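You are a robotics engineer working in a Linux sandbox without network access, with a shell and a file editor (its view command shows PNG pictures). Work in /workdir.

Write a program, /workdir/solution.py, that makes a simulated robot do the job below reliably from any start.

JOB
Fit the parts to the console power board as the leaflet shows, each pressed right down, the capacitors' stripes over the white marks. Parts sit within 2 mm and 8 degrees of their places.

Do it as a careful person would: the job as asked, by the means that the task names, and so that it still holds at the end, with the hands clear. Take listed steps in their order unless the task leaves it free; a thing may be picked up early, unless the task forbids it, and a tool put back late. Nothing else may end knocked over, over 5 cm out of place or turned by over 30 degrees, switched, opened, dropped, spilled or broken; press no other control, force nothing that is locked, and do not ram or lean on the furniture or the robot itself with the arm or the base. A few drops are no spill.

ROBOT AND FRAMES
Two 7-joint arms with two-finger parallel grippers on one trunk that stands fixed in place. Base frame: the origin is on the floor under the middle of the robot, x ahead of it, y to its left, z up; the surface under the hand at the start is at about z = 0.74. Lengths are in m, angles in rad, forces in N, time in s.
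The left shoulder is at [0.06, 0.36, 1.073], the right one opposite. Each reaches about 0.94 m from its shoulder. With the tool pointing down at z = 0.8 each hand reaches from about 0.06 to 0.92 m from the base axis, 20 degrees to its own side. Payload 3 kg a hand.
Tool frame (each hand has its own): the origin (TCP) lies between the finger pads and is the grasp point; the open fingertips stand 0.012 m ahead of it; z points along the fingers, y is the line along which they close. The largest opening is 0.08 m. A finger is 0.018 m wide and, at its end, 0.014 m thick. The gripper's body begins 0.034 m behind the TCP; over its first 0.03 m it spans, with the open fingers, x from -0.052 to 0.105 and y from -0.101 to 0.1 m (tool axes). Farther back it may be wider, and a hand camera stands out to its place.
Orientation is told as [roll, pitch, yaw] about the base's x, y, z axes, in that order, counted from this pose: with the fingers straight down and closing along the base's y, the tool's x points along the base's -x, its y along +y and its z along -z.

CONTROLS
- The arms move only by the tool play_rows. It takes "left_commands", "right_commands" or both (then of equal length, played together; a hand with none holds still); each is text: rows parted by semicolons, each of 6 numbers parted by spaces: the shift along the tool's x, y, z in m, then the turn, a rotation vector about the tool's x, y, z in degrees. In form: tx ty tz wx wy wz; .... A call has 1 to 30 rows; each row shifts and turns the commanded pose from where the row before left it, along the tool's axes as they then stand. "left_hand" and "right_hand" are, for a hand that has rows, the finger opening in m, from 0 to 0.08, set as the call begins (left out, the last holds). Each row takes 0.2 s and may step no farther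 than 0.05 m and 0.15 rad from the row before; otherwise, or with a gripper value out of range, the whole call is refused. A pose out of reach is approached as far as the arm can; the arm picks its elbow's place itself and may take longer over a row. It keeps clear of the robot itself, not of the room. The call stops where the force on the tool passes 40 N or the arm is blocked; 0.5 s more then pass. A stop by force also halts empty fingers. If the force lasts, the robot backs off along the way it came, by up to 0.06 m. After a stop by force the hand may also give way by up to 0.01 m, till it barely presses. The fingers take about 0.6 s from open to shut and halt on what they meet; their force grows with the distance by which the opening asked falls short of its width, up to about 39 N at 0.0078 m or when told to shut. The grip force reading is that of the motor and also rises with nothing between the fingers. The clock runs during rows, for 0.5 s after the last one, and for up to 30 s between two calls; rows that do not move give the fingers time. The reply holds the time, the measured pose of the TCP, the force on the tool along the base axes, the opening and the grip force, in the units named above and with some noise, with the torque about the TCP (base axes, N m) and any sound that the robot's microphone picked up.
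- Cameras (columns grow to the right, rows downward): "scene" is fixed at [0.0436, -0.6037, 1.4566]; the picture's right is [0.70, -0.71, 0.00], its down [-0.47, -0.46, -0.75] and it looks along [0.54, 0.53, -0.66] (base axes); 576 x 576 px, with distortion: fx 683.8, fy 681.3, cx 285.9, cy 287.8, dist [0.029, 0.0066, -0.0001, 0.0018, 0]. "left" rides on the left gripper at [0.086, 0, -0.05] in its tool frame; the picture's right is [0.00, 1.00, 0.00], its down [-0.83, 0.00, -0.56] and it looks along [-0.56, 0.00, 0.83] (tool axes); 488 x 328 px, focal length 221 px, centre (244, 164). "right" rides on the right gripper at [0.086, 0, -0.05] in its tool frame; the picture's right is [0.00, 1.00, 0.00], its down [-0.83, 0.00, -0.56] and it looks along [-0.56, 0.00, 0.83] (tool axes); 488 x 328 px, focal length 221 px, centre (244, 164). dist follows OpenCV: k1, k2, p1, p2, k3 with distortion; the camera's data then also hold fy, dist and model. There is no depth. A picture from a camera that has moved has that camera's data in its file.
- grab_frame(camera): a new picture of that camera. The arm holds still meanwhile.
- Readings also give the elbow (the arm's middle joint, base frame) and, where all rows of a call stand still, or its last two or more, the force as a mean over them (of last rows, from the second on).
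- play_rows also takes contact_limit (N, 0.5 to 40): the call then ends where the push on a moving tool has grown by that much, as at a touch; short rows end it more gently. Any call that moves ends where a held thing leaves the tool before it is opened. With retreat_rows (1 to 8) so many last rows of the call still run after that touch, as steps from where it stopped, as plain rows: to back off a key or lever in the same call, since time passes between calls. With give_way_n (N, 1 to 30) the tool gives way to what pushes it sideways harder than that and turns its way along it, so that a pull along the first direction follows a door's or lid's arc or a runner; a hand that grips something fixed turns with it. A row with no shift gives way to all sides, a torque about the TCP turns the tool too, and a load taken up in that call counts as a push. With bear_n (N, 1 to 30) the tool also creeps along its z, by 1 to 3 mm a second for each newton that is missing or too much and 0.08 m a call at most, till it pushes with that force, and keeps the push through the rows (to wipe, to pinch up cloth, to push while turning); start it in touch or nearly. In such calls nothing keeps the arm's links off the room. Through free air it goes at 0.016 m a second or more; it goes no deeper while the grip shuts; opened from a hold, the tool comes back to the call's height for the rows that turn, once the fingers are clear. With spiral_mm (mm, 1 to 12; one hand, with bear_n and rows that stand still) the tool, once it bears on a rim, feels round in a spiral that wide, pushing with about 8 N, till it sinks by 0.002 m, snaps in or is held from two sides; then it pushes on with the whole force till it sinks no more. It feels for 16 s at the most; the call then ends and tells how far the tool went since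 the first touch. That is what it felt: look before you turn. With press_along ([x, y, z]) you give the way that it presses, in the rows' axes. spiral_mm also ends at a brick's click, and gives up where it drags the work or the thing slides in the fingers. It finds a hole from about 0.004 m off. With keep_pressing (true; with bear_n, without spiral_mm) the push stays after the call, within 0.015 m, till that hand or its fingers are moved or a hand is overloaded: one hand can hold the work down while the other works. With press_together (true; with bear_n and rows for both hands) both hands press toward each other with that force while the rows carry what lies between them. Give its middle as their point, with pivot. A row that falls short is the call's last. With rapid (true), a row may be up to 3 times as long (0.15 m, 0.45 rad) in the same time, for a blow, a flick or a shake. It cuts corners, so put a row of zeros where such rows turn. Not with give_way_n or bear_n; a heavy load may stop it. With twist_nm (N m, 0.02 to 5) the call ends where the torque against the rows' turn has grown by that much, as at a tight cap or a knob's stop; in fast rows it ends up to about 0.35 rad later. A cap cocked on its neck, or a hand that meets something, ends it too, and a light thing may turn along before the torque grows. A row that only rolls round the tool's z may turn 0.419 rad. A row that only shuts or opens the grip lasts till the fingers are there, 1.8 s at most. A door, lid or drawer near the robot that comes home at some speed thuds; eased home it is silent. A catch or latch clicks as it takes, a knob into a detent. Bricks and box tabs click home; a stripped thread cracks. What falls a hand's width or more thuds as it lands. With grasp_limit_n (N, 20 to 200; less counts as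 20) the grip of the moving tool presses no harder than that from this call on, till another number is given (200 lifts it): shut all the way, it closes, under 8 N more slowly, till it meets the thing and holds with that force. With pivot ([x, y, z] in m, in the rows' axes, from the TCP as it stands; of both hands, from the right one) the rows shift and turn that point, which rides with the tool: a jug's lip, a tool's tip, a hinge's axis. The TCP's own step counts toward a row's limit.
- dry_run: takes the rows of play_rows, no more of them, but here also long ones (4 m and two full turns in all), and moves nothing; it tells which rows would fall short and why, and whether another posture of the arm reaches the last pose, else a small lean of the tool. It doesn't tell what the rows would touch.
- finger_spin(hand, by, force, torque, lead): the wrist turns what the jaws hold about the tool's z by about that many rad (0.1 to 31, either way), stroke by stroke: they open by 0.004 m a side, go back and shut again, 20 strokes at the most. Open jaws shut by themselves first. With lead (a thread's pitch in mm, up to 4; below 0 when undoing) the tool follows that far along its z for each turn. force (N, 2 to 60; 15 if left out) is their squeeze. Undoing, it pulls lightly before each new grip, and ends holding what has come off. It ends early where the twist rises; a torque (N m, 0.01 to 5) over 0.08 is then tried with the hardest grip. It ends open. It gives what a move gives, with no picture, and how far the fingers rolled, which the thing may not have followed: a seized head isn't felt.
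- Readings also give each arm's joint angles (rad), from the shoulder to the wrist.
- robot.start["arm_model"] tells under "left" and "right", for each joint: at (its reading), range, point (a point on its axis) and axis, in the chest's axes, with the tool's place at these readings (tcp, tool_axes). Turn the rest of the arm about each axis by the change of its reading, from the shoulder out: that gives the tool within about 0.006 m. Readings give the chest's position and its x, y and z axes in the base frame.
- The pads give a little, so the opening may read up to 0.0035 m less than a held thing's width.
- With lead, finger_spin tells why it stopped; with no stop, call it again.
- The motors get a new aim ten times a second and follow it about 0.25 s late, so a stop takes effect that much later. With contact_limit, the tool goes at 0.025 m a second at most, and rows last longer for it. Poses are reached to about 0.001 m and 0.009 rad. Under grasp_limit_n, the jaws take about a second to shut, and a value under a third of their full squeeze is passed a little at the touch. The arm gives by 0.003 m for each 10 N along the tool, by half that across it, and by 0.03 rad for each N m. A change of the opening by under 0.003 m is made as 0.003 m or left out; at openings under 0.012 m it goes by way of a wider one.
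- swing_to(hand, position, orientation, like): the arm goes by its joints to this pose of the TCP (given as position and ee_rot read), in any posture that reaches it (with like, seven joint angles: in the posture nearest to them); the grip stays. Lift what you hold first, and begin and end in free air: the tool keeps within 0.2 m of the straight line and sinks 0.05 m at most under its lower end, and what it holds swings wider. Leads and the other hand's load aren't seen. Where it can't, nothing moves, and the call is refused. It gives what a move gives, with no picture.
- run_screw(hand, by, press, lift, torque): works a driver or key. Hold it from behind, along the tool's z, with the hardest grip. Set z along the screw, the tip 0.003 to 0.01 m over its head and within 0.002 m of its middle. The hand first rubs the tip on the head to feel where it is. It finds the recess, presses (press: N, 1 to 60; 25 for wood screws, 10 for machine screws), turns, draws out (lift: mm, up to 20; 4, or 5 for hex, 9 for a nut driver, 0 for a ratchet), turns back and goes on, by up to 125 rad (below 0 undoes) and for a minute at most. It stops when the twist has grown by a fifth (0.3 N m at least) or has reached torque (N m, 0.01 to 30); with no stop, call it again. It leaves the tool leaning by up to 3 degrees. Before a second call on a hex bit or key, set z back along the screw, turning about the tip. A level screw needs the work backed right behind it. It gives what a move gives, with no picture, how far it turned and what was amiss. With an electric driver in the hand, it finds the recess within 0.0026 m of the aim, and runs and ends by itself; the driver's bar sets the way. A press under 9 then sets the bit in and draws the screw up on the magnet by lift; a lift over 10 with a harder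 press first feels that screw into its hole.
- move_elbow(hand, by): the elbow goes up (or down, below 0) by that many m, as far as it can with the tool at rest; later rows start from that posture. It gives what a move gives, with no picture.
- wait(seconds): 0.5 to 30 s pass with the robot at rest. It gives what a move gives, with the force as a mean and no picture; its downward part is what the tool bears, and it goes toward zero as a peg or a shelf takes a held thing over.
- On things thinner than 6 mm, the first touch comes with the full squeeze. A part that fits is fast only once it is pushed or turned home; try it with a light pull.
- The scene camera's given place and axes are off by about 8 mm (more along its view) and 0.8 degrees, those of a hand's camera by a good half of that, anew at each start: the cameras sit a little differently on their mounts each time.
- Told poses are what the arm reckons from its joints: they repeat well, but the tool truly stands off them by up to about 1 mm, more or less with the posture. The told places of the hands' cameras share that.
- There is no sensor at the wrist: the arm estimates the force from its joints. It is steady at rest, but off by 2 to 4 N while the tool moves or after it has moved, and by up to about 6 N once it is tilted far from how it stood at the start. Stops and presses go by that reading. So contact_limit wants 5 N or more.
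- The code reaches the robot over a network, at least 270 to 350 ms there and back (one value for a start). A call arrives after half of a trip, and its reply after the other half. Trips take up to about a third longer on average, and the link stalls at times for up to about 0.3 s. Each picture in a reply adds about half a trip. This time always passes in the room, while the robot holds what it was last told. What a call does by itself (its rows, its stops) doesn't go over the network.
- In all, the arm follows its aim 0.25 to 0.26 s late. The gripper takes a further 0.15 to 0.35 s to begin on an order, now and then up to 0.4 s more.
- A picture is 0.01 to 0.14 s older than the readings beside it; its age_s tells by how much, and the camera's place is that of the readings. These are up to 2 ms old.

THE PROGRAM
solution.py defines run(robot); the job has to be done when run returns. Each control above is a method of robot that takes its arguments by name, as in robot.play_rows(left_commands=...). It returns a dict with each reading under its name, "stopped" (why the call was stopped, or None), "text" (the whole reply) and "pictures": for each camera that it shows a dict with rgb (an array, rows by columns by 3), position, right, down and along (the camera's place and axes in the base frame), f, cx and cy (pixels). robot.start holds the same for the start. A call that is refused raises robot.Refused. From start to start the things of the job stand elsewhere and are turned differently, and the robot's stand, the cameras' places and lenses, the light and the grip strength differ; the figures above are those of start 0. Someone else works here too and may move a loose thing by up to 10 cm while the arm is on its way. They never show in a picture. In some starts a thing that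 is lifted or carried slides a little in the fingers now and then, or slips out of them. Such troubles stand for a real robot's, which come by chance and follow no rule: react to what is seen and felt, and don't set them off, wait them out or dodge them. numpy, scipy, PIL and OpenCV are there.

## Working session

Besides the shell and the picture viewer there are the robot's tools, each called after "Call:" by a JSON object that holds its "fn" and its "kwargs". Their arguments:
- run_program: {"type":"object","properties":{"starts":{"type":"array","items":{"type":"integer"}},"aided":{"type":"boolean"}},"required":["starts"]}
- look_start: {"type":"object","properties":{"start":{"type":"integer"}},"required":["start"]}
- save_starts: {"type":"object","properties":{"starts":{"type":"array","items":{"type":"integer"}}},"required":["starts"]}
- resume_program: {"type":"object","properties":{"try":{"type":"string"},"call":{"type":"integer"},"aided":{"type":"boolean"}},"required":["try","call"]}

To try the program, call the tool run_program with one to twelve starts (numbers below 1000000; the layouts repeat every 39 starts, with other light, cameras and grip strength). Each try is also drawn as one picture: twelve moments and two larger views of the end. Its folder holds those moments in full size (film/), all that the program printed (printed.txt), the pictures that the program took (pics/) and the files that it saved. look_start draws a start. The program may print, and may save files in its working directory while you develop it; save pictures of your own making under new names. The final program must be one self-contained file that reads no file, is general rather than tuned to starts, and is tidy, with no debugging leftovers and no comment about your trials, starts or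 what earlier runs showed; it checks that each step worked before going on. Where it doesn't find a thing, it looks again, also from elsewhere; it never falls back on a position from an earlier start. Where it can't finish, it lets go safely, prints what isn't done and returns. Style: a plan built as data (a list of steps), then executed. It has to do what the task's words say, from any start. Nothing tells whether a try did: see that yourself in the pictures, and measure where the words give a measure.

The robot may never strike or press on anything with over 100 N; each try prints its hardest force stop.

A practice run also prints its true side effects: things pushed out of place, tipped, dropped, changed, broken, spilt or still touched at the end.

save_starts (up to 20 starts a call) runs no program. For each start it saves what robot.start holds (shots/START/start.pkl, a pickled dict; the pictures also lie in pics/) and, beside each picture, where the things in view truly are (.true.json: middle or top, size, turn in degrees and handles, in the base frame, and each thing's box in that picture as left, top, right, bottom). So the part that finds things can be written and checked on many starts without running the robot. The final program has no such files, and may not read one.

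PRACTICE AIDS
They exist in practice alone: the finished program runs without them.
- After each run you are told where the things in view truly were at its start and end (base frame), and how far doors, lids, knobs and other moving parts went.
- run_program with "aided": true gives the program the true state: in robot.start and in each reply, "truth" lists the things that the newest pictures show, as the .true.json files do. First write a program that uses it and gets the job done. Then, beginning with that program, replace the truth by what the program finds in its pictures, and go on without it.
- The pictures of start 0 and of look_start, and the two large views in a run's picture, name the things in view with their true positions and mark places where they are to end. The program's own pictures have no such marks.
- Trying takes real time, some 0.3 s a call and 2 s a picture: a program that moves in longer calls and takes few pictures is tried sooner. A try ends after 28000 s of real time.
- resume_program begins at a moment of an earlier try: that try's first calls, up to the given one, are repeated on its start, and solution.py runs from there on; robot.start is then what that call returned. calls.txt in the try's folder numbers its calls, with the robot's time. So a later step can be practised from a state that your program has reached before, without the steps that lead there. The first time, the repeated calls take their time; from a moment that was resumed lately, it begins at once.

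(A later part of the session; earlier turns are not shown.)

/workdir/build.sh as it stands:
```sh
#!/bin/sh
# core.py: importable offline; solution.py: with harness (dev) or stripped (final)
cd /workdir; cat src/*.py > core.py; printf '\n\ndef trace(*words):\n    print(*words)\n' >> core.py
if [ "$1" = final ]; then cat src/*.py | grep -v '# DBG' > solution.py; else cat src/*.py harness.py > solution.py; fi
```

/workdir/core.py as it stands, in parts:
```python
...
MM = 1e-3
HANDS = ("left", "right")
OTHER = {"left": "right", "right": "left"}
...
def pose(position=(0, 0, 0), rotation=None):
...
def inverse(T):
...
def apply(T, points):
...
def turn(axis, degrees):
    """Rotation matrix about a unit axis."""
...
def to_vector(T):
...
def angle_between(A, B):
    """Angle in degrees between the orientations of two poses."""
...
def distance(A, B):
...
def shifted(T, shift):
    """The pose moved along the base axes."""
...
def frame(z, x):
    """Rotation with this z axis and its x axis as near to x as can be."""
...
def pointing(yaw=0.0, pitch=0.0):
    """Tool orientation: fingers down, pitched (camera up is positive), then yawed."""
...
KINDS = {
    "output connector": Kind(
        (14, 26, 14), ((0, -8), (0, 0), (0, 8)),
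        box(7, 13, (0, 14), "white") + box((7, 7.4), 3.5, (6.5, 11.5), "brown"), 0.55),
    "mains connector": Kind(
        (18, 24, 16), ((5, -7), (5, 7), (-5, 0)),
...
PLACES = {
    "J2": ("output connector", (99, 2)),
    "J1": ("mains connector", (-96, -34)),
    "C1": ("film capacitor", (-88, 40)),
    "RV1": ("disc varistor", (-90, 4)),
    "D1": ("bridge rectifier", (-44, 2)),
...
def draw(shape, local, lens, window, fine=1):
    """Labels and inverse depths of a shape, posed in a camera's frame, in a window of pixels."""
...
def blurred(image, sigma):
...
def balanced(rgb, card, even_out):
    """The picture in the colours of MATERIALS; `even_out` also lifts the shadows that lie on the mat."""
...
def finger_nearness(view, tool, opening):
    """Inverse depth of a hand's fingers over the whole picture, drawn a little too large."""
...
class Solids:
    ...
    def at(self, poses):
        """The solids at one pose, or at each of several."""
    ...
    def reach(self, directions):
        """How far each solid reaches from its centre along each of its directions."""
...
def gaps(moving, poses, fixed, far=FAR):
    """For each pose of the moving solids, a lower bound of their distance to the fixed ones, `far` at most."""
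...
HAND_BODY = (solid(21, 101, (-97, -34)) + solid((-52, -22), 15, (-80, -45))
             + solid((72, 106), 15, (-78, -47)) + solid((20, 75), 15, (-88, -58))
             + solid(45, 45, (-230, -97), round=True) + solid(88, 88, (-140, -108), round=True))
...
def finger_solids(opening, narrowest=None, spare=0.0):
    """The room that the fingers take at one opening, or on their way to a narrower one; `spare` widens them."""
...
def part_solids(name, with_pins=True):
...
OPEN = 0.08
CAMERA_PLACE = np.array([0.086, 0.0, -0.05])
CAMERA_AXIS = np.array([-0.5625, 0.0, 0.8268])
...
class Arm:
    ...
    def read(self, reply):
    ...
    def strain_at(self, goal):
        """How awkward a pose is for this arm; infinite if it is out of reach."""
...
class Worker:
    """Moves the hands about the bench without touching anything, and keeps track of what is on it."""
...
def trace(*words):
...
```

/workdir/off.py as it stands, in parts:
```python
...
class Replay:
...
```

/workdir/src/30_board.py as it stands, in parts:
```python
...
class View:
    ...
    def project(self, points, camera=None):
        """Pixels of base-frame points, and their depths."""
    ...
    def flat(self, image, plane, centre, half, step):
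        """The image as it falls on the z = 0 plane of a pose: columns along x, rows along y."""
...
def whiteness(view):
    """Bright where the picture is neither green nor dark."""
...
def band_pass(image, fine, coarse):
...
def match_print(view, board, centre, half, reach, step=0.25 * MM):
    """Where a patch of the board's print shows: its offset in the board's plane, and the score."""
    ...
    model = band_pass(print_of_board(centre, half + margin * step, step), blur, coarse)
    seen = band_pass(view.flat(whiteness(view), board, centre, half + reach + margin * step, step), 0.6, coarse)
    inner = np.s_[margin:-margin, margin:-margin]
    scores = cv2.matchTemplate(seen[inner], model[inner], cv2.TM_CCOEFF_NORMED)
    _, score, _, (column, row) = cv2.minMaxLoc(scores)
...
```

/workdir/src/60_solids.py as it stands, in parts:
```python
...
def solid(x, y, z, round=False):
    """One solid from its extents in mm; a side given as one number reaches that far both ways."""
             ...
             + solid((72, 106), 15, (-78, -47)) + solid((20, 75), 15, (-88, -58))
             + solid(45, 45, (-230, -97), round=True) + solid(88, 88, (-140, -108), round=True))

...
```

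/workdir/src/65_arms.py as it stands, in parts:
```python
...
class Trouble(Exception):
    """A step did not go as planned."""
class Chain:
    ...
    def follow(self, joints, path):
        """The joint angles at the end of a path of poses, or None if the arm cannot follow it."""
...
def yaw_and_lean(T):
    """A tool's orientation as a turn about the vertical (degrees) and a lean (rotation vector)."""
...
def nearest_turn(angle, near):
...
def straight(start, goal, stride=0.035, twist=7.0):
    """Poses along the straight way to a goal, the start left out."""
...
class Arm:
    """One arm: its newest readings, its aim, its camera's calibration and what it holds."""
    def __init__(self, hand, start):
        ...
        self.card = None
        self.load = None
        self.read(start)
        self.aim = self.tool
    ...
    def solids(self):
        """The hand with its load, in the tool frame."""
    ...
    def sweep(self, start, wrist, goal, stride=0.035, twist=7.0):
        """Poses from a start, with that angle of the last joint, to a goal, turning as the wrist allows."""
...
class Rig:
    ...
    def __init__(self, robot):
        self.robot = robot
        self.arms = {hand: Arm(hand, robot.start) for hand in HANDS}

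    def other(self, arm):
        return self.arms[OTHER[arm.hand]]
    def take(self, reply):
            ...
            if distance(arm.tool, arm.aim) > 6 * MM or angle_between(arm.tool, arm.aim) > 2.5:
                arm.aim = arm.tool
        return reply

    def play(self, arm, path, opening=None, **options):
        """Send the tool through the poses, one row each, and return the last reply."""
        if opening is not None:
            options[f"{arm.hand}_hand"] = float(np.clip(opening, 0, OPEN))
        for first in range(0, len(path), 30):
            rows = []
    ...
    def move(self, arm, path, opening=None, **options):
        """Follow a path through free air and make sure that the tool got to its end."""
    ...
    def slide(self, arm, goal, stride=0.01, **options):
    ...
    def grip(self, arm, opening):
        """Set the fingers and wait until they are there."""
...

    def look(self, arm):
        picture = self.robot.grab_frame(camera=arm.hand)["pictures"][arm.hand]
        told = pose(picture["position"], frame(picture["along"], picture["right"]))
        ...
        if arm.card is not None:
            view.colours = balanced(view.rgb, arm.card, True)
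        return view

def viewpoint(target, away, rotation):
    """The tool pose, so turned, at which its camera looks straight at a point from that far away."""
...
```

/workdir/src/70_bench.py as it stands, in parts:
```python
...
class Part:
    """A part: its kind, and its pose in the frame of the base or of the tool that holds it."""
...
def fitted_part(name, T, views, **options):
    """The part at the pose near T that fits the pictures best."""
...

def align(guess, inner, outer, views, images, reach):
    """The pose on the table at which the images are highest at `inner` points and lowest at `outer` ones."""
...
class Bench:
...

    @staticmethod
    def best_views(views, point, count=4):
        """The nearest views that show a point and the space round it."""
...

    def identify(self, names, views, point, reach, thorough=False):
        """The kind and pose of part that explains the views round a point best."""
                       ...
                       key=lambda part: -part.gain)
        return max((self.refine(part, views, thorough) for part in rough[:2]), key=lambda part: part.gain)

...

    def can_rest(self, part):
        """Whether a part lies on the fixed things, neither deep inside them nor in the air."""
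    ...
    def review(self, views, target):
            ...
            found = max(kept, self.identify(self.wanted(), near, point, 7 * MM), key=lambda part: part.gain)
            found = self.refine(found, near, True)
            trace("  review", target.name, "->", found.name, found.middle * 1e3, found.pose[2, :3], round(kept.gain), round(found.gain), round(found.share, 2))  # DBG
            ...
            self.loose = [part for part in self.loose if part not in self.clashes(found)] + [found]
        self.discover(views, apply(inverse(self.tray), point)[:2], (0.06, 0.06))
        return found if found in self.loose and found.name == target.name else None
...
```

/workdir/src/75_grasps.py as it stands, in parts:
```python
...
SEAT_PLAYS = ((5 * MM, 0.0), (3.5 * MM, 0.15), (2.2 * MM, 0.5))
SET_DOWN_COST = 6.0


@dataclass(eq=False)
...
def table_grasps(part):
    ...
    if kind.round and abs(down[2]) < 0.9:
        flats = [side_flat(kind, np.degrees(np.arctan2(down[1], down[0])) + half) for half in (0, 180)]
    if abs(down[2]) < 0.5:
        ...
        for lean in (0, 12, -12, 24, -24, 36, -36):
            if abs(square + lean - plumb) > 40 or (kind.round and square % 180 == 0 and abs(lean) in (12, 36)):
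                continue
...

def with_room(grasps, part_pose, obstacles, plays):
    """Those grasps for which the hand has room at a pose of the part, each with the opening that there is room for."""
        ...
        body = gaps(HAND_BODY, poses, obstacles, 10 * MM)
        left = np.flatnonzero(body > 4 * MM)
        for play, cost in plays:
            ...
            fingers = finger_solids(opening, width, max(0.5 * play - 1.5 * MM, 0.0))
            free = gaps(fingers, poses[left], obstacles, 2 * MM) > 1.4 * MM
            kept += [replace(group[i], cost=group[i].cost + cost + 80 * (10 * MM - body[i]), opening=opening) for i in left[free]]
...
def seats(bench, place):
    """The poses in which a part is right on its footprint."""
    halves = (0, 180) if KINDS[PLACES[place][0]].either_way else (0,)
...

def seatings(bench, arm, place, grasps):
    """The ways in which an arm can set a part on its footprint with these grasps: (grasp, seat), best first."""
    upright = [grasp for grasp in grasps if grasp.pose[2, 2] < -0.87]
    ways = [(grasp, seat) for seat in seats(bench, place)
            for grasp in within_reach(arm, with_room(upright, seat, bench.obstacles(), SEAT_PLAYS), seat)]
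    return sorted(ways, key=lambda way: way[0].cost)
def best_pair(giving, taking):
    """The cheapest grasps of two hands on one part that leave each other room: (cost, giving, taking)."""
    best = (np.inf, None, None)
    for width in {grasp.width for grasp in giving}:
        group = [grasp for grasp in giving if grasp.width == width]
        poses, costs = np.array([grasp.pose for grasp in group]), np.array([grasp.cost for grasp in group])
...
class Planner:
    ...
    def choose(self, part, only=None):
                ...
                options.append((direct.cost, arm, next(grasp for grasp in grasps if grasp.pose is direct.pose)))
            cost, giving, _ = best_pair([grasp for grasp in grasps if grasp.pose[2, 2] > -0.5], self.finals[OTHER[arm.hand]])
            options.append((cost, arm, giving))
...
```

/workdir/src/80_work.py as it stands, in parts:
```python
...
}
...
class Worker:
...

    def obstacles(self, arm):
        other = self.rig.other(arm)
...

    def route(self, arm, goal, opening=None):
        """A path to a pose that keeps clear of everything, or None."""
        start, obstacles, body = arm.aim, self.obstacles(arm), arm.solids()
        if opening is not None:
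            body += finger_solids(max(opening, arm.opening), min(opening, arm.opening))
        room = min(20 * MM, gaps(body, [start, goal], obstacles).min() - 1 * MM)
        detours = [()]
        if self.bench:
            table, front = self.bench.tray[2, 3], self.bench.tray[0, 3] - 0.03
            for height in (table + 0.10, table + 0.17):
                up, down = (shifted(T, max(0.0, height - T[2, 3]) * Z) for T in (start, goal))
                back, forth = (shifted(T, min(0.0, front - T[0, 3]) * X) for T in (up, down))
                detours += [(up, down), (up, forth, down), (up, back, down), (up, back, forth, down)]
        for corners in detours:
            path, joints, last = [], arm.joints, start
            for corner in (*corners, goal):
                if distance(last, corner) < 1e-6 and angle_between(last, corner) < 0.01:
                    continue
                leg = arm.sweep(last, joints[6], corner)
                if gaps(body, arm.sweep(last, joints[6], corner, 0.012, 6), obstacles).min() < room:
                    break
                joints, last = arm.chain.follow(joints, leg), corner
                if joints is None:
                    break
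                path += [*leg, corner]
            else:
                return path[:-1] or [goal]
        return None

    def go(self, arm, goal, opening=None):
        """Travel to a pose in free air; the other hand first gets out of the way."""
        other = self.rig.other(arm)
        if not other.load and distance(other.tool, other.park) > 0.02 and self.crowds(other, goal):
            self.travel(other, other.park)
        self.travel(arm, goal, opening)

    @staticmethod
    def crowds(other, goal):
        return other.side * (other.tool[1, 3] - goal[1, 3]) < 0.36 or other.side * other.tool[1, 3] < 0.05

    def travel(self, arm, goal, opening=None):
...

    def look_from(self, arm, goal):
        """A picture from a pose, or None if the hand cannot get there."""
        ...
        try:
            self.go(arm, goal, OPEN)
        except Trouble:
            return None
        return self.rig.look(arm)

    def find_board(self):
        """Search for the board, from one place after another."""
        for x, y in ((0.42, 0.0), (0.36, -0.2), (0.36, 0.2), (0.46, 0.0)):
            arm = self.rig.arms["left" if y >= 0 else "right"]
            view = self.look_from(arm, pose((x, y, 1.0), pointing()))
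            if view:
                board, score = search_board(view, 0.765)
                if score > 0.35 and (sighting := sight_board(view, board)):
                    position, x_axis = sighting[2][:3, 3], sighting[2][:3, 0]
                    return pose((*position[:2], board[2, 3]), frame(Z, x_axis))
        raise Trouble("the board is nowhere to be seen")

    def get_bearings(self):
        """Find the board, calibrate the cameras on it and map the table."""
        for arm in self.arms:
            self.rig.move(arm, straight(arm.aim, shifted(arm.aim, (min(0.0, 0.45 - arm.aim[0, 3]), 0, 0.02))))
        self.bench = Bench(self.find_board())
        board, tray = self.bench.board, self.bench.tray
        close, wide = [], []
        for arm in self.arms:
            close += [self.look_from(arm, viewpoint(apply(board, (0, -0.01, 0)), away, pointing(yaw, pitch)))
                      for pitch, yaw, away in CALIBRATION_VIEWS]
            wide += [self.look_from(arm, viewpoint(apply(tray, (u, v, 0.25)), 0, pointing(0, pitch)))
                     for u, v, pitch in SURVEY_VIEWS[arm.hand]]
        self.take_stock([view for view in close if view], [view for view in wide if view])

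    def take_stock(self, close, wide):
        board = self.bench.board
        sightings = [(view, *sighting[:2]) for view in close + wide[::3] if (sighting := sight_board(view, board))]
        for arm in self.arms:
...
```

View /workdir/v/a.png

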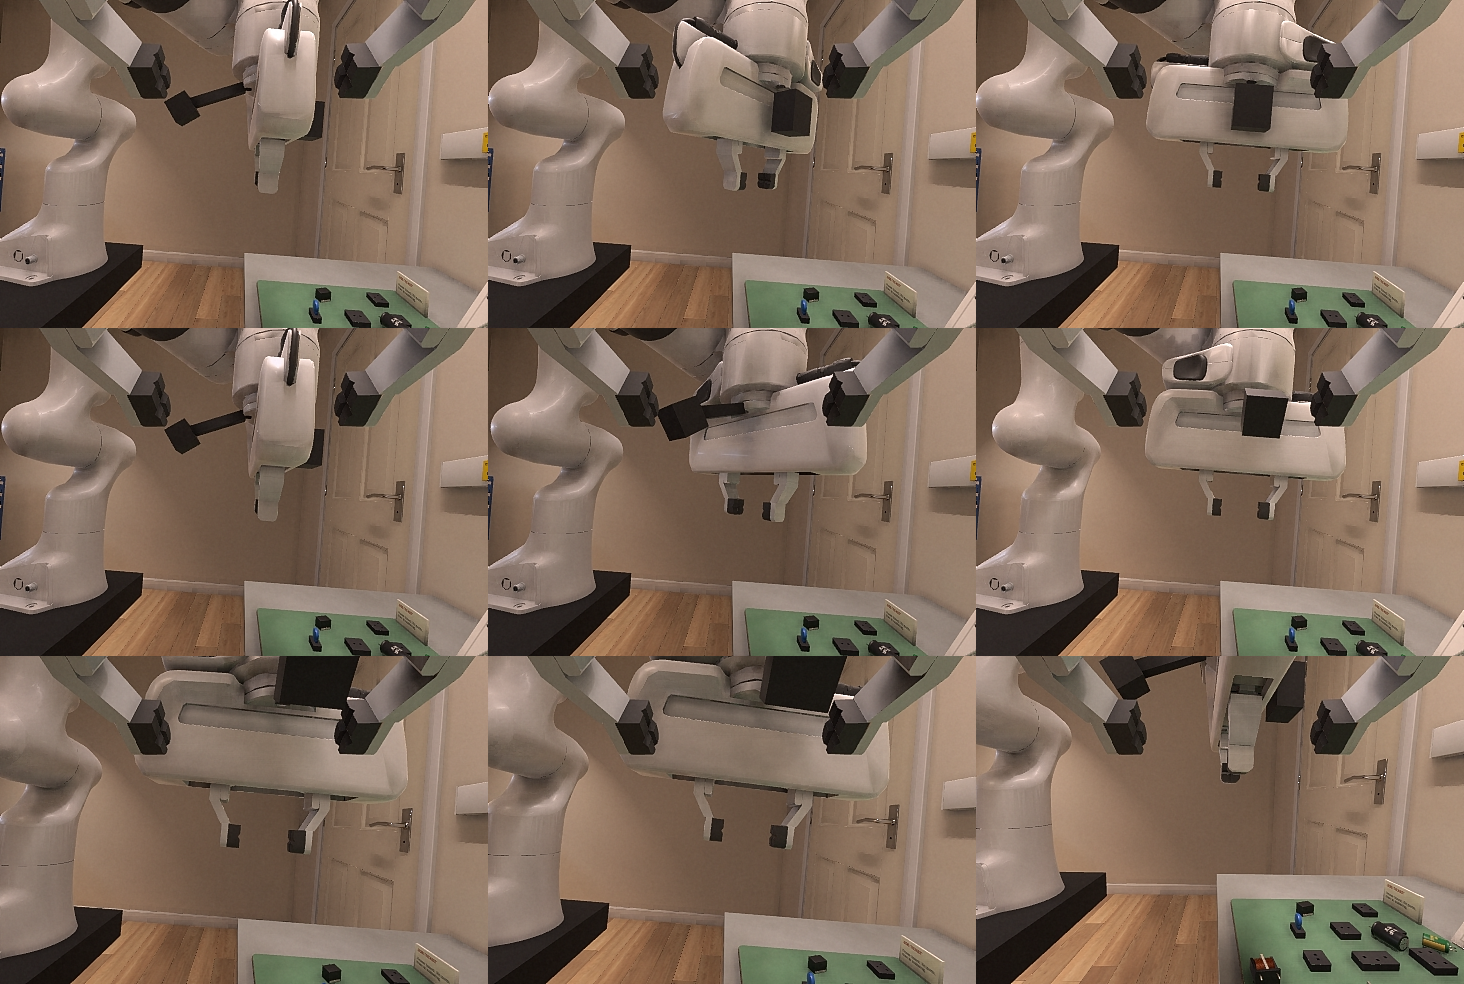

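```bash
cd /workdir && python - <<'E'
s=open('src/60_solids.py').read()
s=s.replace("solid(45, 45, (-230, -97), round=True) + solid(88, 88, (-140, -108), round=True))","solid(45, 45, (-230, -97), round=True) + solid(22, 101, (-140, -97)))")
open('src/60_solids.py','w').write(s)
s=open('src/75_grasps.py').read()
s=s.replace("flats = [side_flat(kind, np.degrees(np.arctan2(down[1], down[0])) + half) for half in (0, 180)]",
"flats = [side_flat(kind, np.degrees(np.arctan2(down[1], down[0])) + roll) for roll in (0, 10, -10, 180, 170, 190)]")
s=s.replace("if abs(square + lean - plumb) > 40 or (kind.round and square % 180 == 0 and abs(lean) in (12, 36)):","if abs(square + lean - plumb) > 40:")
open('src/75_grasps.py','w').write(s)
E
./build.sh; (python t15.py $(seq 0 19) > v/o1.txt &  python t15.py $(seq 20 38) > v/o2.txt; wait); cat v/o1.txt v/o2.txt | grep -E "inf"
```

```text
0 small [-247.  200.    0.] yaw175 t90 [inf inf]
1 small [-192.   79.    8.] yaw-87 t90 [inf inf]; small [190.  80.   8.] yaw15 t90 [8.4 3.2]
7 small [-279.  123.    8.] yaw136 t90 [inf inf]
10 small [-186.  114.    8.] yaw28 t90 [7.3 inf]
Counter({('ok', 'ok'): 65, ('end', 'ok'): 10, ('ok', 'set'): 8, ('end', 'end'): 5, ('inf', 'inf'): 3, ('inf', 'set'): 1})
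20 small [-252.   78.    8.] yaw-103 t90 [8. 8.]; small [143. 116.   8.] yaw-179 t90 [inf inf]
24 small [-259.  173.    0.] yaw1 t90 [inf inf]
27 small [-139.  -12.    9.] yaw-111 t94 [inf 8.1]
28 small [-247.  171.    0.] yaw-29 t90 [inf inf]
Counter({('ok', 'ok'): 52, ('ok', 'set'): 10, ('end', 'end'): 7, ('end', 'ok'): 5, ('inf', 'inf'): 3, ('end', 'inf'): 1, ('end', 'set'): 1})
```

```bash
cd /workdir && cat > t17.py <<'E'
from sv import *
W=Worker(Replay('008_start0',False)); L,R=W.rig.arms['left'],W.rig.arms['right']
for tilt in (45,60):
  los=np.array([0,np.cos(np.radians(tilt)),-np.sin(np.radians(tilt))])
  print('tilt',tilt)
  for x in (0.38,0.58):
    P=np.array([x,0.0,0.748+0.13])
    print(x,[ (yaw,round(L.strain_at(pose(P,turn(X,-tilt)@pointing(yaw))@pose((0,0,-0.02))),2)) for yaw in range(-180,180,30)])
  for lean in (0,15,30,45,60):
    for yaw in (-90,-75,-60,-45,-30,0,30,90,180,210):
        Rv=turn(X,lean)@pointing(yaw); l=Rv.T@los
        h=np.degrees(np.arctan2(l[1],l@CAMERA_AXIS)); v=np.degrees(np.arctan2(l@[-0.8268,0,-0.5625],l@CAMERA_AXIS))
        if abs(h)>33 or abs(v)>23: continue
        out=[]
        for x in (0.38,0.58):
            P=np.array([x,0.0,0.748+0.13]); T=pose(P-0.115*los-Rv@CAMERA_PLACE,Rv)
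            out.append(round(R.strain_at(T),2))
        body=(HAND_BODY+finger_solids(OPEN)).at(T)
        H=[pose(P,turn(X,-tilt)@pointing(y))@pose((0,0,-0.014)) for y in (-120,-90,-60,-30,0,30,60,90)]
        print(lean,yaw,'off %.0f %.0f'%(h,v),out,(gaps(HAND_BODY+finger_solids(0.03)+solid(15,15,(0,30)),H,body)*1e3).round())
E
python t17.py
```

```text
tilt 45
0.38 [(-180, inf), (-150, np.float64(0.42)), (-120, np.float64(0.03)), (-90, np.float64(0.03)), (-60, np.float64(0.03)), (-30, np.float64(0.03)), (0, np.float64(0.03)), (30, np.float64(0.03)), (60, np.float64(0.03)), (90, inf), (120, inf), (150, inf)]
0.58 [(-180, inf), (-150, np.float64(0.05)), (-120, np.float64(0.0)), (-90, np.float64(0.0)), (-60, np.float64(0.0)), (-30, np.float64(0.0)), (0, np.float64(0.0)), (30, np.float64(0.0)), (60, np.float64(0.0)), (90, np.float64(0.0)), (120, inf), (150, inf)]
0 90 off 0 11 [np.float64(0.0), np.float64(0.0)] [-40. -21. -40. -61. -61. -61. -43. -30.]
15 30 off 27 -18 [np.float64(0.0), np.float64(0.0)] [-22.  -7.  -9.  -2. -16. -52. -22.  -9.]
15 90 off 0 -4 [np.float64(0.01), np.float64(0.0)] [-22.  -6. -22. -50. -53. -50. -44. -36.]
30 90 off 0 -19 [np.float64(0.02), np.float64(0.0)] [-22.  10. -22. -26. -29. -26. -25. -31.]
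60 -90 off -0 -19 [np.float64(0.14), np.float64(0.0)] [30. 30. 30. 30. 30. 30. 30. 30.]
60 -75 off -4 -20 [np.float64(0.07), np.float64(0.0)] [30. 30. 30. 30. 25. 30. 30. 30.]
60 -60 off -8 -21 [np.float64(0.03), np.float64(0.0)] [30. 30. 30. 30. 23. 30. 30. 30.]
tilt 60
0.38 [(-180, np.float64(1.22)), (-150, np.float64(0.65)), (-120, np.float64(0.78)), (-90, np.float64(0.01)), (-60, np.float64(0.07)), (-30, np.float64(0.06)), (0, np.float64(0.06)), (30, np.float64(0.06)), (60, np.float64(0.06)), (90, inf), (120, inf), (150, inf)]
0.58 [(-180, inf), (-150, np.float64(0.46)), (-120, np.float64(0.0)), (-90, np.float64(0.0)), (-60, np.float64(0.0)), (-30, np.float64(0.0)), (0, np.float64(0.0)), (30, np.float64(0.0)), (60, np.float64(0.0)), (90, np.float64(0.0)), (120, inf), (150, inf)]
0 30 off 27 -18 [np.float64(0.0), np.float64(0.0)] [-22.  -7.  -9.  -2. -16. -52. -22.  -9.]
0 90 off 0 -4 [np.float64(0.0), np.float64(0.0)] [-22.  -6. -22. -50. -53. -50. -44. -36.]
15 90 off 0 -19 [np.float64(0.0), np.float64(0.0)] [-22.  10. -22. -26. -29. -26. -25. -31.]
45 -90 off -0 -19 [np.float64(0.15), np.float64(0.0)] [30. 30. 30. 30. 30. 30. 30. 30.]
45 -75 off -4 -20 [np.float64(0.08), np.float64(0.0)] [30. 30. 30. 30. 30. 30. 30. 30.]
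45 -60 off -8 -21 [np.float64(0.03), np.float64(0.0)] [30. 30. 30. 30. 23. 30. 30. 30.]
60 -90 off -0 -4 [np.float64(0.12), np.float64(0.0)] [30. 25. 30. 30. 25. 30. 30. 25.]
60 -75 off -7 -5 [np.float64(0.06), np.float64(0.0)] [27. 27. 27. 27. 27. 27. 27. 27.]
60 -60 off -15 -8 [np.float64(0.02), np.float64(0.0)] [28. 28. 28. 28. 28. 28. 28. 28.]
60 -45 off -21 -12 [np.float64(0.0), np.float64(0.0)] [30. 26. 29. 30. 26. 29. 30. 26.]
60 -30 off -27 -18 [np.float64(0.0), np.float64(0.0)] [16. 30. 30. 30. 30. 28. 16. 30.]
60 210 off 27 -18 [inf, inf] [30. 30. 16. 28. 30. 23. 30. 30.]
```

```bash
cd /workdir && python - <<'E'
s=open('src/30_board.py').read()
s=s.replace('''    seen = band_pass(view.flat(whiteness(view), board, centre, half + reach + margin * step, step), 0.6, coarse)
    inner = np.s_[margin:-margin, margin:-margin]
''','''    seen = view.flat(whiteness(view), board, centre, half + reach + margin * step, step)
    if view.ground is None:
        seen = band_pass(seen, 0.6, coarse)
    else:
        bare = cv2.erode((view.hidden == 0).astype(np.float32), np.ones((5, 5), np.uint8))
        around = view.flat(bare, board, centre, half + reach + margin * step, step)
        seen = around * (blurred(seen, 0.6) - blurred(seen * around, coarse) / (blurred(around, coarse) + 1e-3))
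        model *= view.flat(bare, board, centre, half + margin * step, step)
    inner = np.s_[margin:-margin, margin:-margin]
''')
open('src/30_board.py','w').write(s)

s=open('src/65_arms.py').read()
s=s.replace('''        self.load = None
        self.read(start)''','''        self.load = None            # the part that it holds, posed in the tool frame
        self.span = OPEN            # the opening at which the fingers met that part
        self.read(start)''')
s=s.replace('''        self.arms = {hand: Arm(hand, robot.start) for hand in HANDS}
''','''        self.arms = {hand: Arm(hand, robot.start) for hand in HANDS}
        self.lost_at = None         # where a part was last known to be before it went missing
''')
s=s.replace('''                arm.aim = arm.tool
        return reply

    def play''','''                arm.aim = arm.tool
        for arm in self.arms.values():
            if arm.load and arm.opening < 0.5 * arm.span:
                arm.load, arm.aim, self.lost_at = None, arm.tool, arm.tool[:3, 3]
                raise Trouble(f"the part slipped out of the {arm.hand} hand")
        return reply

    def play''')
s=s.replace('''    def look(self, arm):
        picture''','''    def look(self, arm, even_out=True):
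        picture''')
s=s.replace("balanced(view.rgb, arm.card, True)\n        return view","balanced(view.rgb, arm.card, even_out)\n        return view")
open('src/65_arms.py','w').write(s)

s=open('src/70_bench.py').read()
old=s[s.index('    @staticmethod\n    def refine'):s.index('    def can_rest')]
s=s.replace(old,'')
s=s.replace("self.refine(part, views, thorough) for part in rough[:2]","refined(part, views) for part in rough[:2]")
s=s.replace("def identify(self, names, views, point, reach, thorough=False):","def identify(self, names, views, point, reach):")
s=s.replace("found = self.refine(found, near, True)","found = best_way_round(refined(found, near), near)")
s=s.replace('''def align(guess''','''def refined(part, views, **options):
    return fitted_part(part.name, part.pose, views, stages=(1, 0.5, 0, 0, 0), **options)


def best_way_round(part, views, **options):
    """The part as it is, or turned in one of the ways that look nearly alike, whichever fits the pictures best."""
    kind = KINDS[part.name]
    angles = range(45, 360, 45) if kind.round else () if kind.either_way else (180,)
    turns = [turn(Z, angle) for angle in angles] + [turn(X, 180), turn(Y, 180)]
    about = [part.pose @ pose(kind.middle) @ pose(rotation=R) @ pose(-kind.middle) for R in turns]
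    rivals = [fitted_part(part.name, T, views, stages=(1, 0.5, 0), **options) for T in about]
    rival = refined(max(rivals, key=lambda other: other.gain), views, **options)
    trace("    ways", round(part.gain), [round(other.gain) for other in rivals], round(rival.gain), round(angle_between(rival.pose, part.pose)))  # DBG
    return max(part, rival, key=lambda other: other.gain)


def align(guess''')
s=s.replace("self.discover(views, apply(inverse(self.tray), point)[:2], (0.06, 0.06))","self.discover(views, apply(inverse(self.tray), point)[:2], (0.09, 0.09))")
open('src/70_bench.py','w').write(s)

s=open('src/75_grasps.py').read()
s=s.replace("def with_room(grasps, part_pose, obstacles, plays):","def with_room(grasps, part_pose, obstacles, plays, margin=1.4 * MM):")
s=s.replace("left = np.flatnonzero(body > 4 * MM)","left = np.flatnonzero(body > margin + 2.6 * MM)")
s=s.replace("obstacles, 2 * MM) > 1.4 * MM","obstacles, 2 * MM) > margin")
s=s.replace("def seatings(bench, arm, place, grasps):","def seatings(bench, arm, place, grasps, margin=1.4 * MM):")
s=s.replace("grasp.pose[2, 2] < -0.87]","grasp.pose[2, 2] < -0.87 - 30 * (margin - 1.4 * MM)]")
s=s.replace("with_room(upright, seat, bench.obstacles(), SEAT_PLAYS), seat)]","with_room(upright, seat, bench.obstacles(), SEAT_PLAYS, margin), seat)]")
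s=s.replace("best_pair([grasp for grasp in grasps if grasp.pose[2, 2] > -0.5], self.finals[OTHER[arm.hand]])","best_pair(grasps, self.finals[OTHER[arm.hand]])")
s=s.replace('''    best = (np.inf, None, None)
    for width in''','''    best = (np.inf, None, None)
    giving = [grasp for grasp in giving if grasp.pose[2, 2] > -0.5 and abs(grasp.pose[2, 1]) < 0.5]
    for width in''')
s+='''
    def cost(self, part, T):
        """What it would cost to take a part if it lay at another pose."""
        home, part.pose = part.pose, T
        cost = self.choose(part)[0]
        part.pose = home
        return cost


def meeting_pose(bench, giver, giving, taker, taking):
    """A pose of a part in the air at which two arms can hold it with these grasps, or None."""
    inward, outward = giving.pose[:3, 2], taking.pose[:3, 2]
    across, down = outward - inward, outward + inward
    ups = [-down] if np.linalg.norm(down) > 0.7 else [turn(across / np.linalg.norm(across), angle) @ taking.pose[:3, 0]
                                                      for angle in range(0, 360, 45)]
    tilts = [(0, 0, 0)] + [(a, b, c) for a in (0, 20, -20) for b in (0, -25) for c in (0, 25, -25) if a or b or c]
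    obstacles, best = bench.obstacles(), (np.inf, None)
    for (roll, pitch, swing), up in itertools.product(tilts, ups):
        penalty = 0.004 * (abs(roll) + abs(pitch) + abs(swing))
        rotation = turn(Z, swing) @ turn(Y, pitch) @ turn(X, roll) @ frame(giver.side * Y, Z) @ frame(across, up).T
        for height in (0.10, 0.14, 0.18):
            T = pose(apply(bench.tray, (0, -0.06, height)) - rotation @ taking.pose[:3, 3], rotation)
            ends = [(arm, T @ grasp.pose @ pose(-back * Z)) for arm, grasp in ((giver, giving), (taker, taking))
                    for back in (0, APPROACH)]
            wrists = [apply(end, -0.21 * Z)[2] - bench.tray[2, 3] for _, end in ends]
            if min(wrists) < 0.17 or gaps(HAND_BODY, [end for _, end in ends], obstacles).min() < 20 * MM:
                continue
            cost = penalty + 4 * (height - 0.10)
            for arm, end in ends:
                cost += 0.5 * arm.strain_at(end) if cost < best[0] else np.inf
            best = min(best, (cost, T), key=lambda option: option[0])
            break
    return best[1]


def resting_grips(load):
    """Tool orientations in which a held part would lie flat on the table."""
    directions = [side * axis for axis in load.pose[:3, :3].T for side in (1, -1)]
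    if KINDS[load.name].round:
        directions[:4] = [frame(directions[4], Z + 1e-6 * X)[:, 0]]
    down = max(directions, key=lambda direction: direction[2])
    return [pointing(yaw) @ frame(down, X).T for yaw in (0, 90, -90, 45, -45, 180)]
'''
s=s.replace("SET_DOWN_COST = 6.0\n","SET_DOWN_COST = 6.0\nAPPROACH = 45 * MM                          # the last, straight stretch of the way to a grasp\n")
open('src/75_grasps.py','w').write(s)

s=open('src/80_work.py').read()
old=s[s.index('    def obstacles(self, arm):'):s.index('    def look_from')]
new='''    def route(self, arm, goal, opening=None):
        """A path to a pose that keeps clear of everything, or None."""
        start, body, other = arm.aim, arm.solids(), self.rig.other(arm)
        if opening is not None:
            body += finger_solids(max(opening, arm.opening), min(opening, arm.opening))
        groups = [other.solids().at(other.tool)] + ([self.bench.obstacles()] if self.bench else [])
        rooms = [np.clip(gaps(body, [start, goal], group).min() - 1 * MM, -5 * MM, 20 * MM) for group in groups]
        detours = [()]
        if self.bench:
            table, front = self.bench.tray[2, 3], self.bench.tray[0, 3] - 0.03
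            for height in (table + 0.10, table + 0.17):
                up, down = (shifted(T, max(0.0, height - T[2, 3]) * Z) for T in (start, goal))
                back, forth = (shifted(T, min(0.0, front - T[0, 3]) * X) for T in (up, down))
                detours += [(down,), (up,), (up, down), (up, forth, down), (up, back, down), (up, back, forth, down)]
            out, lead = (T @ pose(-0.07 * Z) for T in (start, goal))
            detours += [(out,), (lead,), (out, lead)] + [(out, *corners, lead) for corners in detours[1:]]
        for share, corners in itertools.product((1.0, 0.4), detours):
            path, joints, last = [], arm.joints, start
            for corner in (*corners, goal):
                if distance(last, corner) < 1e-6 and angle_between(last, corner) < 0.01:
                    continue
                leg, fine = arm.sweep(last, joints[6], corner), arm.sweep(last, joints[6], corner, 0.012, 6)
                if any(gaps(body, fine, group).min() < min(room, share * room) for group, room in zip(groups, rooms)):
                    break
                joints, last = arm.chain.follow(joints, leg), corner
                if joints is None:
                    break
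                path += [*leg, corner]
            else:
                return path[:-1] or [goal]
        return None

    def go(self, arm, goal, opening=None):
        """Travel to a pose in free air; the other hand, if empty, first gets out of the way."""
        other = self.rig.other(arm)
        if not other.load and (other.side * (other.tool[1, 3] - goal[1, 3]) < 0.36 or other.side * other.tool[1, 3] < 0.2):
            self.park(other)
        self.travel(arm, goal, opening)

    def park(self, arm):
        if distance(arm.tool, arm.park) > 0.02:
            self.travel(arm, arm.park, OPEN)

    def travel(self, arm, goal, opening=None):
        path = self.route(arm, goal, opening)
        if path is None:
            raise Trouble(f"no clear way for the {arm.hand} hand")
        self.rig.move(arm, path, opening)

'''
s=s.replace(old,new)
s=s.replace('''        try:
            self.go(arm, goal, OPEN)
        except Trouble:
            return None
        return self.rig.look(arm)
''','''        try:
            self.go(arm, goal, OPEN)
        except Trouble as trouble:
            trace("  no view:", trouble)  # DBG
            return None
        return self.rig.look(arm)

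    def look_around(self, arm, point, yaw, distances, count=2):
        """Pictures of a point from different sides, as near to either side of this yaw as there is room."""
        views, yaws = [], []
        wrist = yaw_and_lean(arm.aim)[0]
        first = 1 if nearest_turn(wrist, yaw) > yaw else -1
        for away, offset in itertools.product(distances, (55, -55, 30, -30, 90, -90, 0, 130, -130, 180)):
            angle = yaw + first * offset
            if len(views) < count and all(abs(nearest_turn(angle - taken, 0)) > 50 for taken in yaws):
                view = self.look_from(arm, viewpoint(point, away, pointing(angle)))
                if view:
                    views.append(self.bench.backdrop(view))
                    yaws.append(angle)
        return views

    def survey(self, arm, yaw=0):
        """Pictures of this arm's half of the table."""
        views = [self.look_from(arm, viewpoint(apply(self.bench.tray, (u, v, 0.25)), 0, pointing(yaw, pitch)))
                 for u, v, pitch in SURVEY_VIEWS[arm.hand]]
        return [view for view in views if view]
''')
s=s.replace('''            wide += [self.look_from(arm, viewpoint(apply(tray, (u, v, 0.25)), 0, pointing(0, pitch)))
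                     for u, v, pitch in SURVEY_VIEWS[arm.hand]]
        self.take_stock([view for view in close if view], [view for view in wide if view])''','''            wide += self.survey(arm)
        self.take_stock([view for view in close if view], wide)''')
s=s.replace("board, tray = self.bench.board, self.bench.tray\n        close","board = self.bench.board\n        close")
open('src/80_work.py','w').write(s)
E
cat > src/85_fitter.py <<'E'


# ------------------------------------------------------------------------- handling the parts

TOUCH = 7.0                 # N, the least push that the arms tell from their own noise
PRESS = 25.0                # N, to push a part home
HOVER = 36 * MM             # of a part's underside over the board, before it goes down
MOST_MOVES = 18             # for one footprint


def in_hand(arm, view):
    """A view in the frame of the tool that holds a part, with that hand's fingers hiding what they cover."""
    hidden = view.hidden if view.hand == arm.hand else np.maximum(view.hidden, finger_nearness(view, arm.tool, arm.opening))
    return replace(view, camera=inverse(arm.tool) @ view.camera, hidden=hidden, ground=None)


def grip_freedom(load):
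    """How a part may sit between two flat pads: options for fitting it in the tool frame."""
    spin = 25 if KINDS[load.name].round else 1.5
    return {"axes": frame(load.pose[:3, 2], np.cross(Y, load.pose[:3, 2])), "spread": (4, 0.7, 4, 1.5, 10, spin)}


def held_grasp(arm):
    return Grasp(inverse(arm.load.pose), round(arm.span + 0.8 * MM, 4), 1.0)


class Fitter(Worker):
    """Takes the parts from the table, turns them over between the hands and presses them into the board."""

    def fit(self, place):
        """Work towards one footprint, move by move, until its part is home."""
        for _ in range(MOST_MOVES):
            try:
                self.advance(Planner(self.bench, self.arms, place))
            except Trouble as trouble:
                trace("TROUBLE", trouble)  # DBG
                self.recover()
            if place in self.bench.fitted:
                return
        raise Trouble(f"the {PLACES[place][0]} did not go into {place}")

    def advance(self, planner):
        """Make the move that the state of the hands calls for."""
        name = PLACES[planner.place][0]
        arm = next((arm for arm in self.arms if arm.load), None)
        if arm is None:
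            parts = [part for part in self.bench.loose if part.name == name]
            return self.fetch(planner, parts) if parts else self.search(name)
        if arm.load.name == name:
            if seatings(self.bench, arm, planner.place, [held_grasp(arm)], 0.3 * MM):
                return self.insert(arm, planner.place)
            taker = self.rig.other(arm)
            _, giving, taking = best_pair([held_grasp(arm)], planner.finals[taker.hand])
            meeting = meeting_pose(self.bench, arm, giving, taker, taking) if taking else None
            if meeting is not None:
                return self.hand_over(arm, meeting, taking, planner.finals[taker.hand])
        return self.set_down(arm, planner)

    def recover(self):
        """Get both hands up into free air."""
        for arm in self.arms:
            if gaps(arm.solids(), arm.tool, self.bench.obstacles())[0] < 10 * MM:
                self.rig.play(arm, straight(arm.aim, shifted(arm.aim, 0.05 * Z), 0.01))

    def search(self, name):
        """Look for a part: first round where one went missing, then all over the table."""
        bench, point, self.rig.lost_at = self.bench, self.rig.lost_at, None
        trace("search", name, point)  # DBG
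        if point is not None:
            point = np.r_[point[:2], bench.tray[2, 3]]
            views = self.look_around(self.nearest_arm(point), point, 0, (0.24, 0.3), 3)
            bench.discover(views, apply(inverse(bench.tray), point)[:2], (0.16, 0.16))
        else:
            views = [bench.backdrop(view) for arm in self.arms for view in self.survey(arm)]
            bench.loose = []
            bench.discover(views, *TABLE_REGION)

    def nearest_arm(self, point):
        return self.rig.arms["left" if point[1] > 0 else "right"]

    def fetch(self, planner, parts):
        """Have a close look at the handiest of these parts, then pick it up or make room for that."""
        (_, arm, grasp), part = min(((planner.choose(part), part) for part in parts), key=lambda option: option[0][0])
        point = part.middle
        yaw = yaw_and_lean(part.pose @ grasp.pose)[0] if grasp else 0
        views = self.look_around(arm or self.nearest_arm(point), point, yaw, (0.135, 0.18, 0.24))
        part = self.bench.review(views, part)
        if part is None:
            self.rig.lost_at = point
            raise Trouble("the part is not where it was")
        cost, arm, grasp = planner.choose(part)
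        trace("fetch", planner.place, round(cost, 1), arm and arm.hand, grasp and (grasp.pose[:3, 3] * 1e3, grasp.pose[:3, 2], round(grasp.hold, 2), grasp.opening))  # DBG
        if grasp:
            self.pick(arm, part, grasp)
        else:
            self.drag(part, planner)

    def pick(self, arm, part, grasp):
        rig, bench = self.rig, self.bench
        self.go(arm, part.pose @ grasp.pose @ pose(-APPROACH * Z), grasp.opening)
        view = bench.backdrop(rig.look(arm))
        if bench.best_views([view], part.middle):
            fresh = fitted_part(part.name, part.pose, [view], spread=(3, 3, 0.3, 0.5, 0.5, 5), stages=(2, 1, 1, 0, 0))
            trace("  hover", (fresh.middle - part.middle) * 1e3, round(angle_between(fresh.pose, part.pose), 1), round(fresh.gain), round(fresh.share, 2))  # DBG
            if np.linalg.norm(fresh.middle - part.middle) > 4 * MM or fresh.share < 0.35 * part.share:
                raise Trouble("the part has moved")
            part.pose = fresh.pose
        goal = part.pose @ grasp.pose
        try:
            self.close_in(arm, goal)
            self.take_hold(arm, part.name, part.pose, grasp)
        except Trouble:
            self.let_go(arm, grasp.opening)
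            raise
        bench.loose.remove(part)
        rig.slide(arm, shifted(arm.aim, 0.055 * Z))

    def close_in(self, arm, goal):
        """Bring open fingers round a part, feeling for anything in their way."""
        self.rig.move(arm, straight(arm.aim, goal @ pose(-28 * MM * Z), 0.01))
        reply = self.rig.play(arm, straight(arm.aim, goal, 0.005) + [goal], contact_limit=TOUCH)
        trace("  close in", to_vector(inverse(goal) @ arm.tool)[:3] * 1e3)  # DBG
        if reply["stopped"] and distance(arm.tool, goal) > 2.5 * MM:
            raise Trouble("the fingers met something on their way")

    def take_hold(self, arm, name, part_pose, grasp):
        """Shut the fingers and make sure that the part is between them."""
        self.rig.grip(arm, 0.0)
        trace("  grip", round(arm.opening * 1e3, 1), "of", grasp.width * 1e3)  # DBG
        if not 0.6 * grasp.width - 1 * MM < arm.opening < grasp.width + 3 * MM:
            raise Trouble("the fingers did not meet the part")
        x, _, z = (inverse(arm.tool) @ part_pose @ grasp.pose)[:3, 3]
        arm.load, arm.span = Part(name, pose((x, 0, z)) @ inverse(grasp.pose)), arm.opening

    def let_go(self, arm, opening):
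        """Open the fingers this far and draw them back."""
        arm.load = None
        self.rig.grip(arm, opening)
        self.rig.slide(arm, arm.aim @ pose(-APPROACH * Z))

    def measure(self, arm, views):
        """Bring the pose of a held part up to date from views in its holder's frame."""
        before, freedom = arm.load, grip_freedom(arm.load)
        part = best_way_round(fitted_part(before.name, before.pose, views, **freedom), views, **freedom)
        trace("  measure", to_vector(part.pose @ inverse(before.pose))[3:] * 57.3, (part.middle - before.middle) * 1e3, round(part.gain), round(part.share, 2))  # DBG
        arm.load = part

    def hand_over(self, giver, meeting, taking, choices):
        """Pass a part to the other hand, which takes it from its top."""
        rig, taker = self.rig, self.rig.other(giver)
        self.go(giver, meeting @ inverse(giver.load.pose))
        self.travel(taker, meeting @ taking.pose @ pose(-APPROACH * Z), taking.opening)
        self.measure(giver, [in_hand(giver, rig.look(arm, False)) for arm in (giver, taker)])
        part_pose = giver.tool @ giver.load.pose
        choices = [grasp for grasp in choices if angle_between(part_pose @ grasp.pose, taker.aim) < 50]
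        _, _, taking = best_pair([held_grasp(giver)], within_reach(taker, choices, part_pose))
        if taking is None:
            raise Trouble("the part sits otherwise in the fingers than was planned")
        goal = part_pose @ taking.pose
        trace("hand over", taking.pose[:3, 3] * 1e3, taking.pose[:3, 1], round(taking.hold, 2))  # DBG
        self.travel(taker, goal @ pose(-APPROACH * Z), taking.opening)
        try:
            self.close_in(taker, goal)
            self.take_hold(taker, giver.load.name, part_pose, taking)
        except Trouble:
            self.let_go(taker, taking.opening)
            raise
        self.let_go(giver, max(giver.span + 8 * MM, NARROWEST))

    def inspect(self, arm):
        """Show a held part to the other hand's camera from two sides."""
        viewer, side = self.rig.other(arm), arm.side
        point = apply(self.bench.tray, (0, -0.05, 0.125))
        stances = [turn(X, -50 * side) @ pointing(yaw * side) for yaw in (-40, 40)]
        rotation = turn(X, 52 * side) @ pointing(-75 * side)
        sight = turn(X, 40 * side) @ -Z
        views = []
        for stance in stances:
            self.go(arm, pose(point - stance @ arm.load.pose[:3, 3], stance)) if not views else \
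                self.travel(arm, pose(point - stance @ arm.load.pose[:3, 3], stance))
            if not views:
                self.travel(viewer, pose(point - 0.115 * sight - rotation @ CAMERA_PLACE, rotation), OPEN)
            views.append(in_hand(arm, self.rig.look(viewer, False)))
        self.measure(arm, views + [in_hand(arm, self.rig.look(arm, False))])

    def has_slid(self, arm, view):
        """Whether the holder's own picture shows the part elsewhere in the fingers than it is thought to be."""
        own, corners = in_hand(arm, view), KINDS[arm.load.name].shape.corners
        part = fitted_part(arm.load.name, arm.load.pose, [own], stages=(2, 1, 1, 0, 0), **grip_freedom(arm.load))
        before, after = (own.project(apply(T, corners))[0] for T in (arm.load.pose, part.pose))
        shift = np.linalg.norm(np.mean(after - before, 0))
        trace("  slide", round(shift, 1), (part.middle - arm.load.middle) * 1e3, to_vector(part.pose @ inverse(arm.load.pose))[3:] * 57.3, round(part.share, 2))  # DBG
        return shift > 4

    def insert(self, arm, place):
        """Set the held part on its footprint and press it home."""
        rig, bench = self.rig, self.bench
        self.inspect(arm)
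        ways = seatings(bench, arm, place, [held_grasp(arm)], 0.3 * MM)
        if not ways:
            raise Trouble("the part sits otherwise in the fingers than was planned")
        grasp, seat = ways[0]
        self.go(arm, shifted(seat @ grasp.pose, HOVER * Z))
        view = rig.look(arm, False)
        if self.has_slid(arm, view):
            raise Trouble("the part has slid in the fingers")
        view = bench.backdrop(view)
        outline = draw(KINDS[arm.load.name].shape, inverse(view.camera) @ arm.tool @ arm.load.pose, view.lens, (0, 0, *view.hidden.shape[::-1]))[1]
        view.hidden = np.maximum(view.hidden, outline)
        half = (np.array(KINDS[arm.load.name].size[:2]) / 2 + 3) * MM
        offset, score = match_print(view, bench.board, np.array(PLACES[place][1]) * MM, half, 5 * MM)
        trace("  footprint", offset * 1e3, round(score, 2))  # DBG
        goal = shifted(seat @ grasp.pose, bench.board[:3, :2] @ offset * (score > 0.5))
        rig.move(arm, straight(arm.aim, shifted(goal, 22 * MM * Z), 0.01))
        rig.play(arm, straight(arm.aim, shifted(goal, 7.5 * MM * Z), 0.005) + [shifted(goal, 7.5 * MM * Z)], contact_limit=TOUCH)
        trace("  above", (arm.tool[:3, 3] - goal[:3, 3]) * 1e3)  # DBG
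        reply = rig.play(arm, [arm.aim] * 3, bear_n=PRESS, spiral_mm=4, press_along=list(-arm.aim[2, :3]))
        depth = arm.tool[2, 3] - goal[2, 3]
        trace("  pressed", (arm.tool[:3, 3] - goal[:3, 3]) * 1e3, arm.force)  # DBG
        if depth > 3 * MM and "snap" not in reply["text"]:
            rig.slide(arm, shifted(arm.aim, HOVER * Z))
            raise Trouble("the pins did not find their holes")
        self.let_go(arm, grasp.opening)
        bench.fitted.append(place)
        trace("FITTED", place)  # DBG

    def set_down(self, arm, planner):
        """Lay the held part on a free patch of the mat, turned so that it is easy to take again."""
        bench, load = self.bench, arm.load
        body, obstacles = part_solids(load.name), bench.obstacles()
        spots = [apply(bench.tray, (u, v, 0)) for v in (-0.108, -0.05, 0.02) for u in np.arange(-0.29, 0.3, 0.029)]
        probe = solid(30, 30, (31, 60), round=True)
        spots = [spot for spot in spots if gaps(solid(32, 32, (1, 60), round=True), pose(spot), obstacles)[0] > 0]
        spots.sort(key=lambda spot: abs(spot[1] - 0.08 * arm.side))
        options = []
        for spot, rotation in itertools.product(spots[:4], resting_grips(load)):
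            lying = pose(rotation=rotation) @ load.pose
            placed = body.at(lying)
            lowest = np.min(placed.centres[:, 2] - placed.reach(np.eye(3))[:, 2])
            goal = pose(spot - (*apply(lying, KINDS[load.name].middle)[:2], lowest), rotation)
            if gaps(HAND_BODY, goal, obstacles)[0] < 6 * MM or np.isinf(arm.strain_at(goal)):
                continue
            part = Part(load.name, goal @ load.pose)
            options.append((planner.choose(part)[0] if load.name == PLACES[planner.place][0] else 0, goal, part))
            if options[-1][0] < 1.5 or len(options) > 7:
                break
        if not options:
            raise Trouble("there is no free place to lay the part")
        cost, goal, part = min(options, key=lambda option: option[0])
        trace("set down", round(cost, 1), apply(inverse(bench.tray), part.middle) * 1e3)  # DBG
        self.go(arm, shifted(goal, 0.04 * Z))
        self.rig.slide(arm, shifted(goal, 0.012 * Z))
        self.rig.play(arm, straight(arm.aim, goal, 0.004) + [goal], contact_limit=TOUCH)
        bench.loose.append(part)
        self.let_go(arm, min(arm.span + 16 * MM, OPEN))

    def drag(self, part, planner):
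        """Slide a part that the fingers cannot get round to a freer place, with a fingertip on top of it."""
        kind, bench = KINDS[part.name], self.bench
        obstacles, body = bench.obstacles(part), part_solids(part.name, False)
        if kind.round and abs(part.pose[2, 2]) < 0.7:
            directions = [side * frame(Z, part.pose[:3, 2])[:, 0] for side in (1, -1)]
        else:
            directions = [turn(Z, angle) @ X for angle in range(0, 360, 45)]
        hand = HAND_BODY + finger_solids(0.0)
        top = part.middle + body.at(part.pose).reach(np.eye(3))[0, 2] * Z
        options = []
        for direction, length in itertools.product(directions, (0.03, 0.06, 0.1)):
            shifts = [direction * length * share for share in np.linspace(0, 1, 11)]
            room = gaps(body, [shifted(part.pose, shift + 3 * MM * Z) for shift in shifts], obstacles)
            if room.min() < min(room[0], 0) - 1 * MM:
                continue
            for lean, yaw in itertools.product((0, 15, -15, 30, -30), range(0, 360, 20)):
                rotation = pointing(yaw, lean)
                start = pose(top - rotation @ (-6 * MM * np.sign(lean), 0, TIP), rotation)
                arm = self.nearest_arm(top)
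                if (gaps(hand, [shifted(start, shift) for shift in shifts], obstacles).min() > 3 * MM
                        and all(np.isfinite(arm.strain_at(shifted(start, shift))) for shift in shifts[::10])):
                    cost = min(planner.cost(part, shifted(part.pose, shifts[-1])), 20)
                    options.append((cost + 10 * length * (1 if cost < 20 else -1), start, shifts[-1]))
                    break
        if not options:
            raise Trouble(f"the {part.name} cannot be got at")
        cost, start, shift = min(options, key=lambda option: option[0])
        trace("drag", round(cost, 1), shift * 1e3, yaw_and_lean(start))  # DBG
        self.go(arm, shifted(start, 0.04 * Z), 0.0)
        self.rig.slide(arm, shifted(start, 0.008 * Z))
        self.rig.play(arm, straight(arm.aim, shifted(start, -3 * MM * Z), 0.003), contact_limit=5.0)
        self.rig.play(arm, straight(arm.aim, shifted(arm.aim, shift), 0.005), bear_n=6.0, press_along=list(-arm.aim[2, :3]))
        part.pose = shifted(part.pose, shift)
        self.rig.slide(arm, shifted(arm.aim, 0.04 * Z))
E
cat > src/99_run.py <<'E'


# ----------------------------------------------------------------------------------- the plan

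PLAN = [
    ("get_bearings",),
    ("fit", "J2"), ("fit", "J1"),
    ("fit", "C1"), ("fit", "RV1"),
    ("fit", "D1"),
    ("fit", "L1"),
    ("fit", "T1"),
    ("fit", "C5"), ("fit", "C4"), ("fit", "C6"),
    ("fit", "Q1"),
    ("fit", "C2"), ("fit", "C3"),
]


def run(robot):
    fitter = Fitter(robot)
    for skill, *arguments in PLAN:
        getattr(fitter, skill)(*arguments)
    for arm in fitter.arms:
        fitter.park(arm)
E
./build.sh && python -c "import core" && python t13.py 008_start0
```

```text
008_start0 J2:0.7 J1:0.9 C1:0.1 RV1:0.2 D1:0.4 L1:0.8 T1:0.0 C5:0.6 C4:6.2 C6:inf Q1:0.2 C2:0.5 C3:6.5 10s
```

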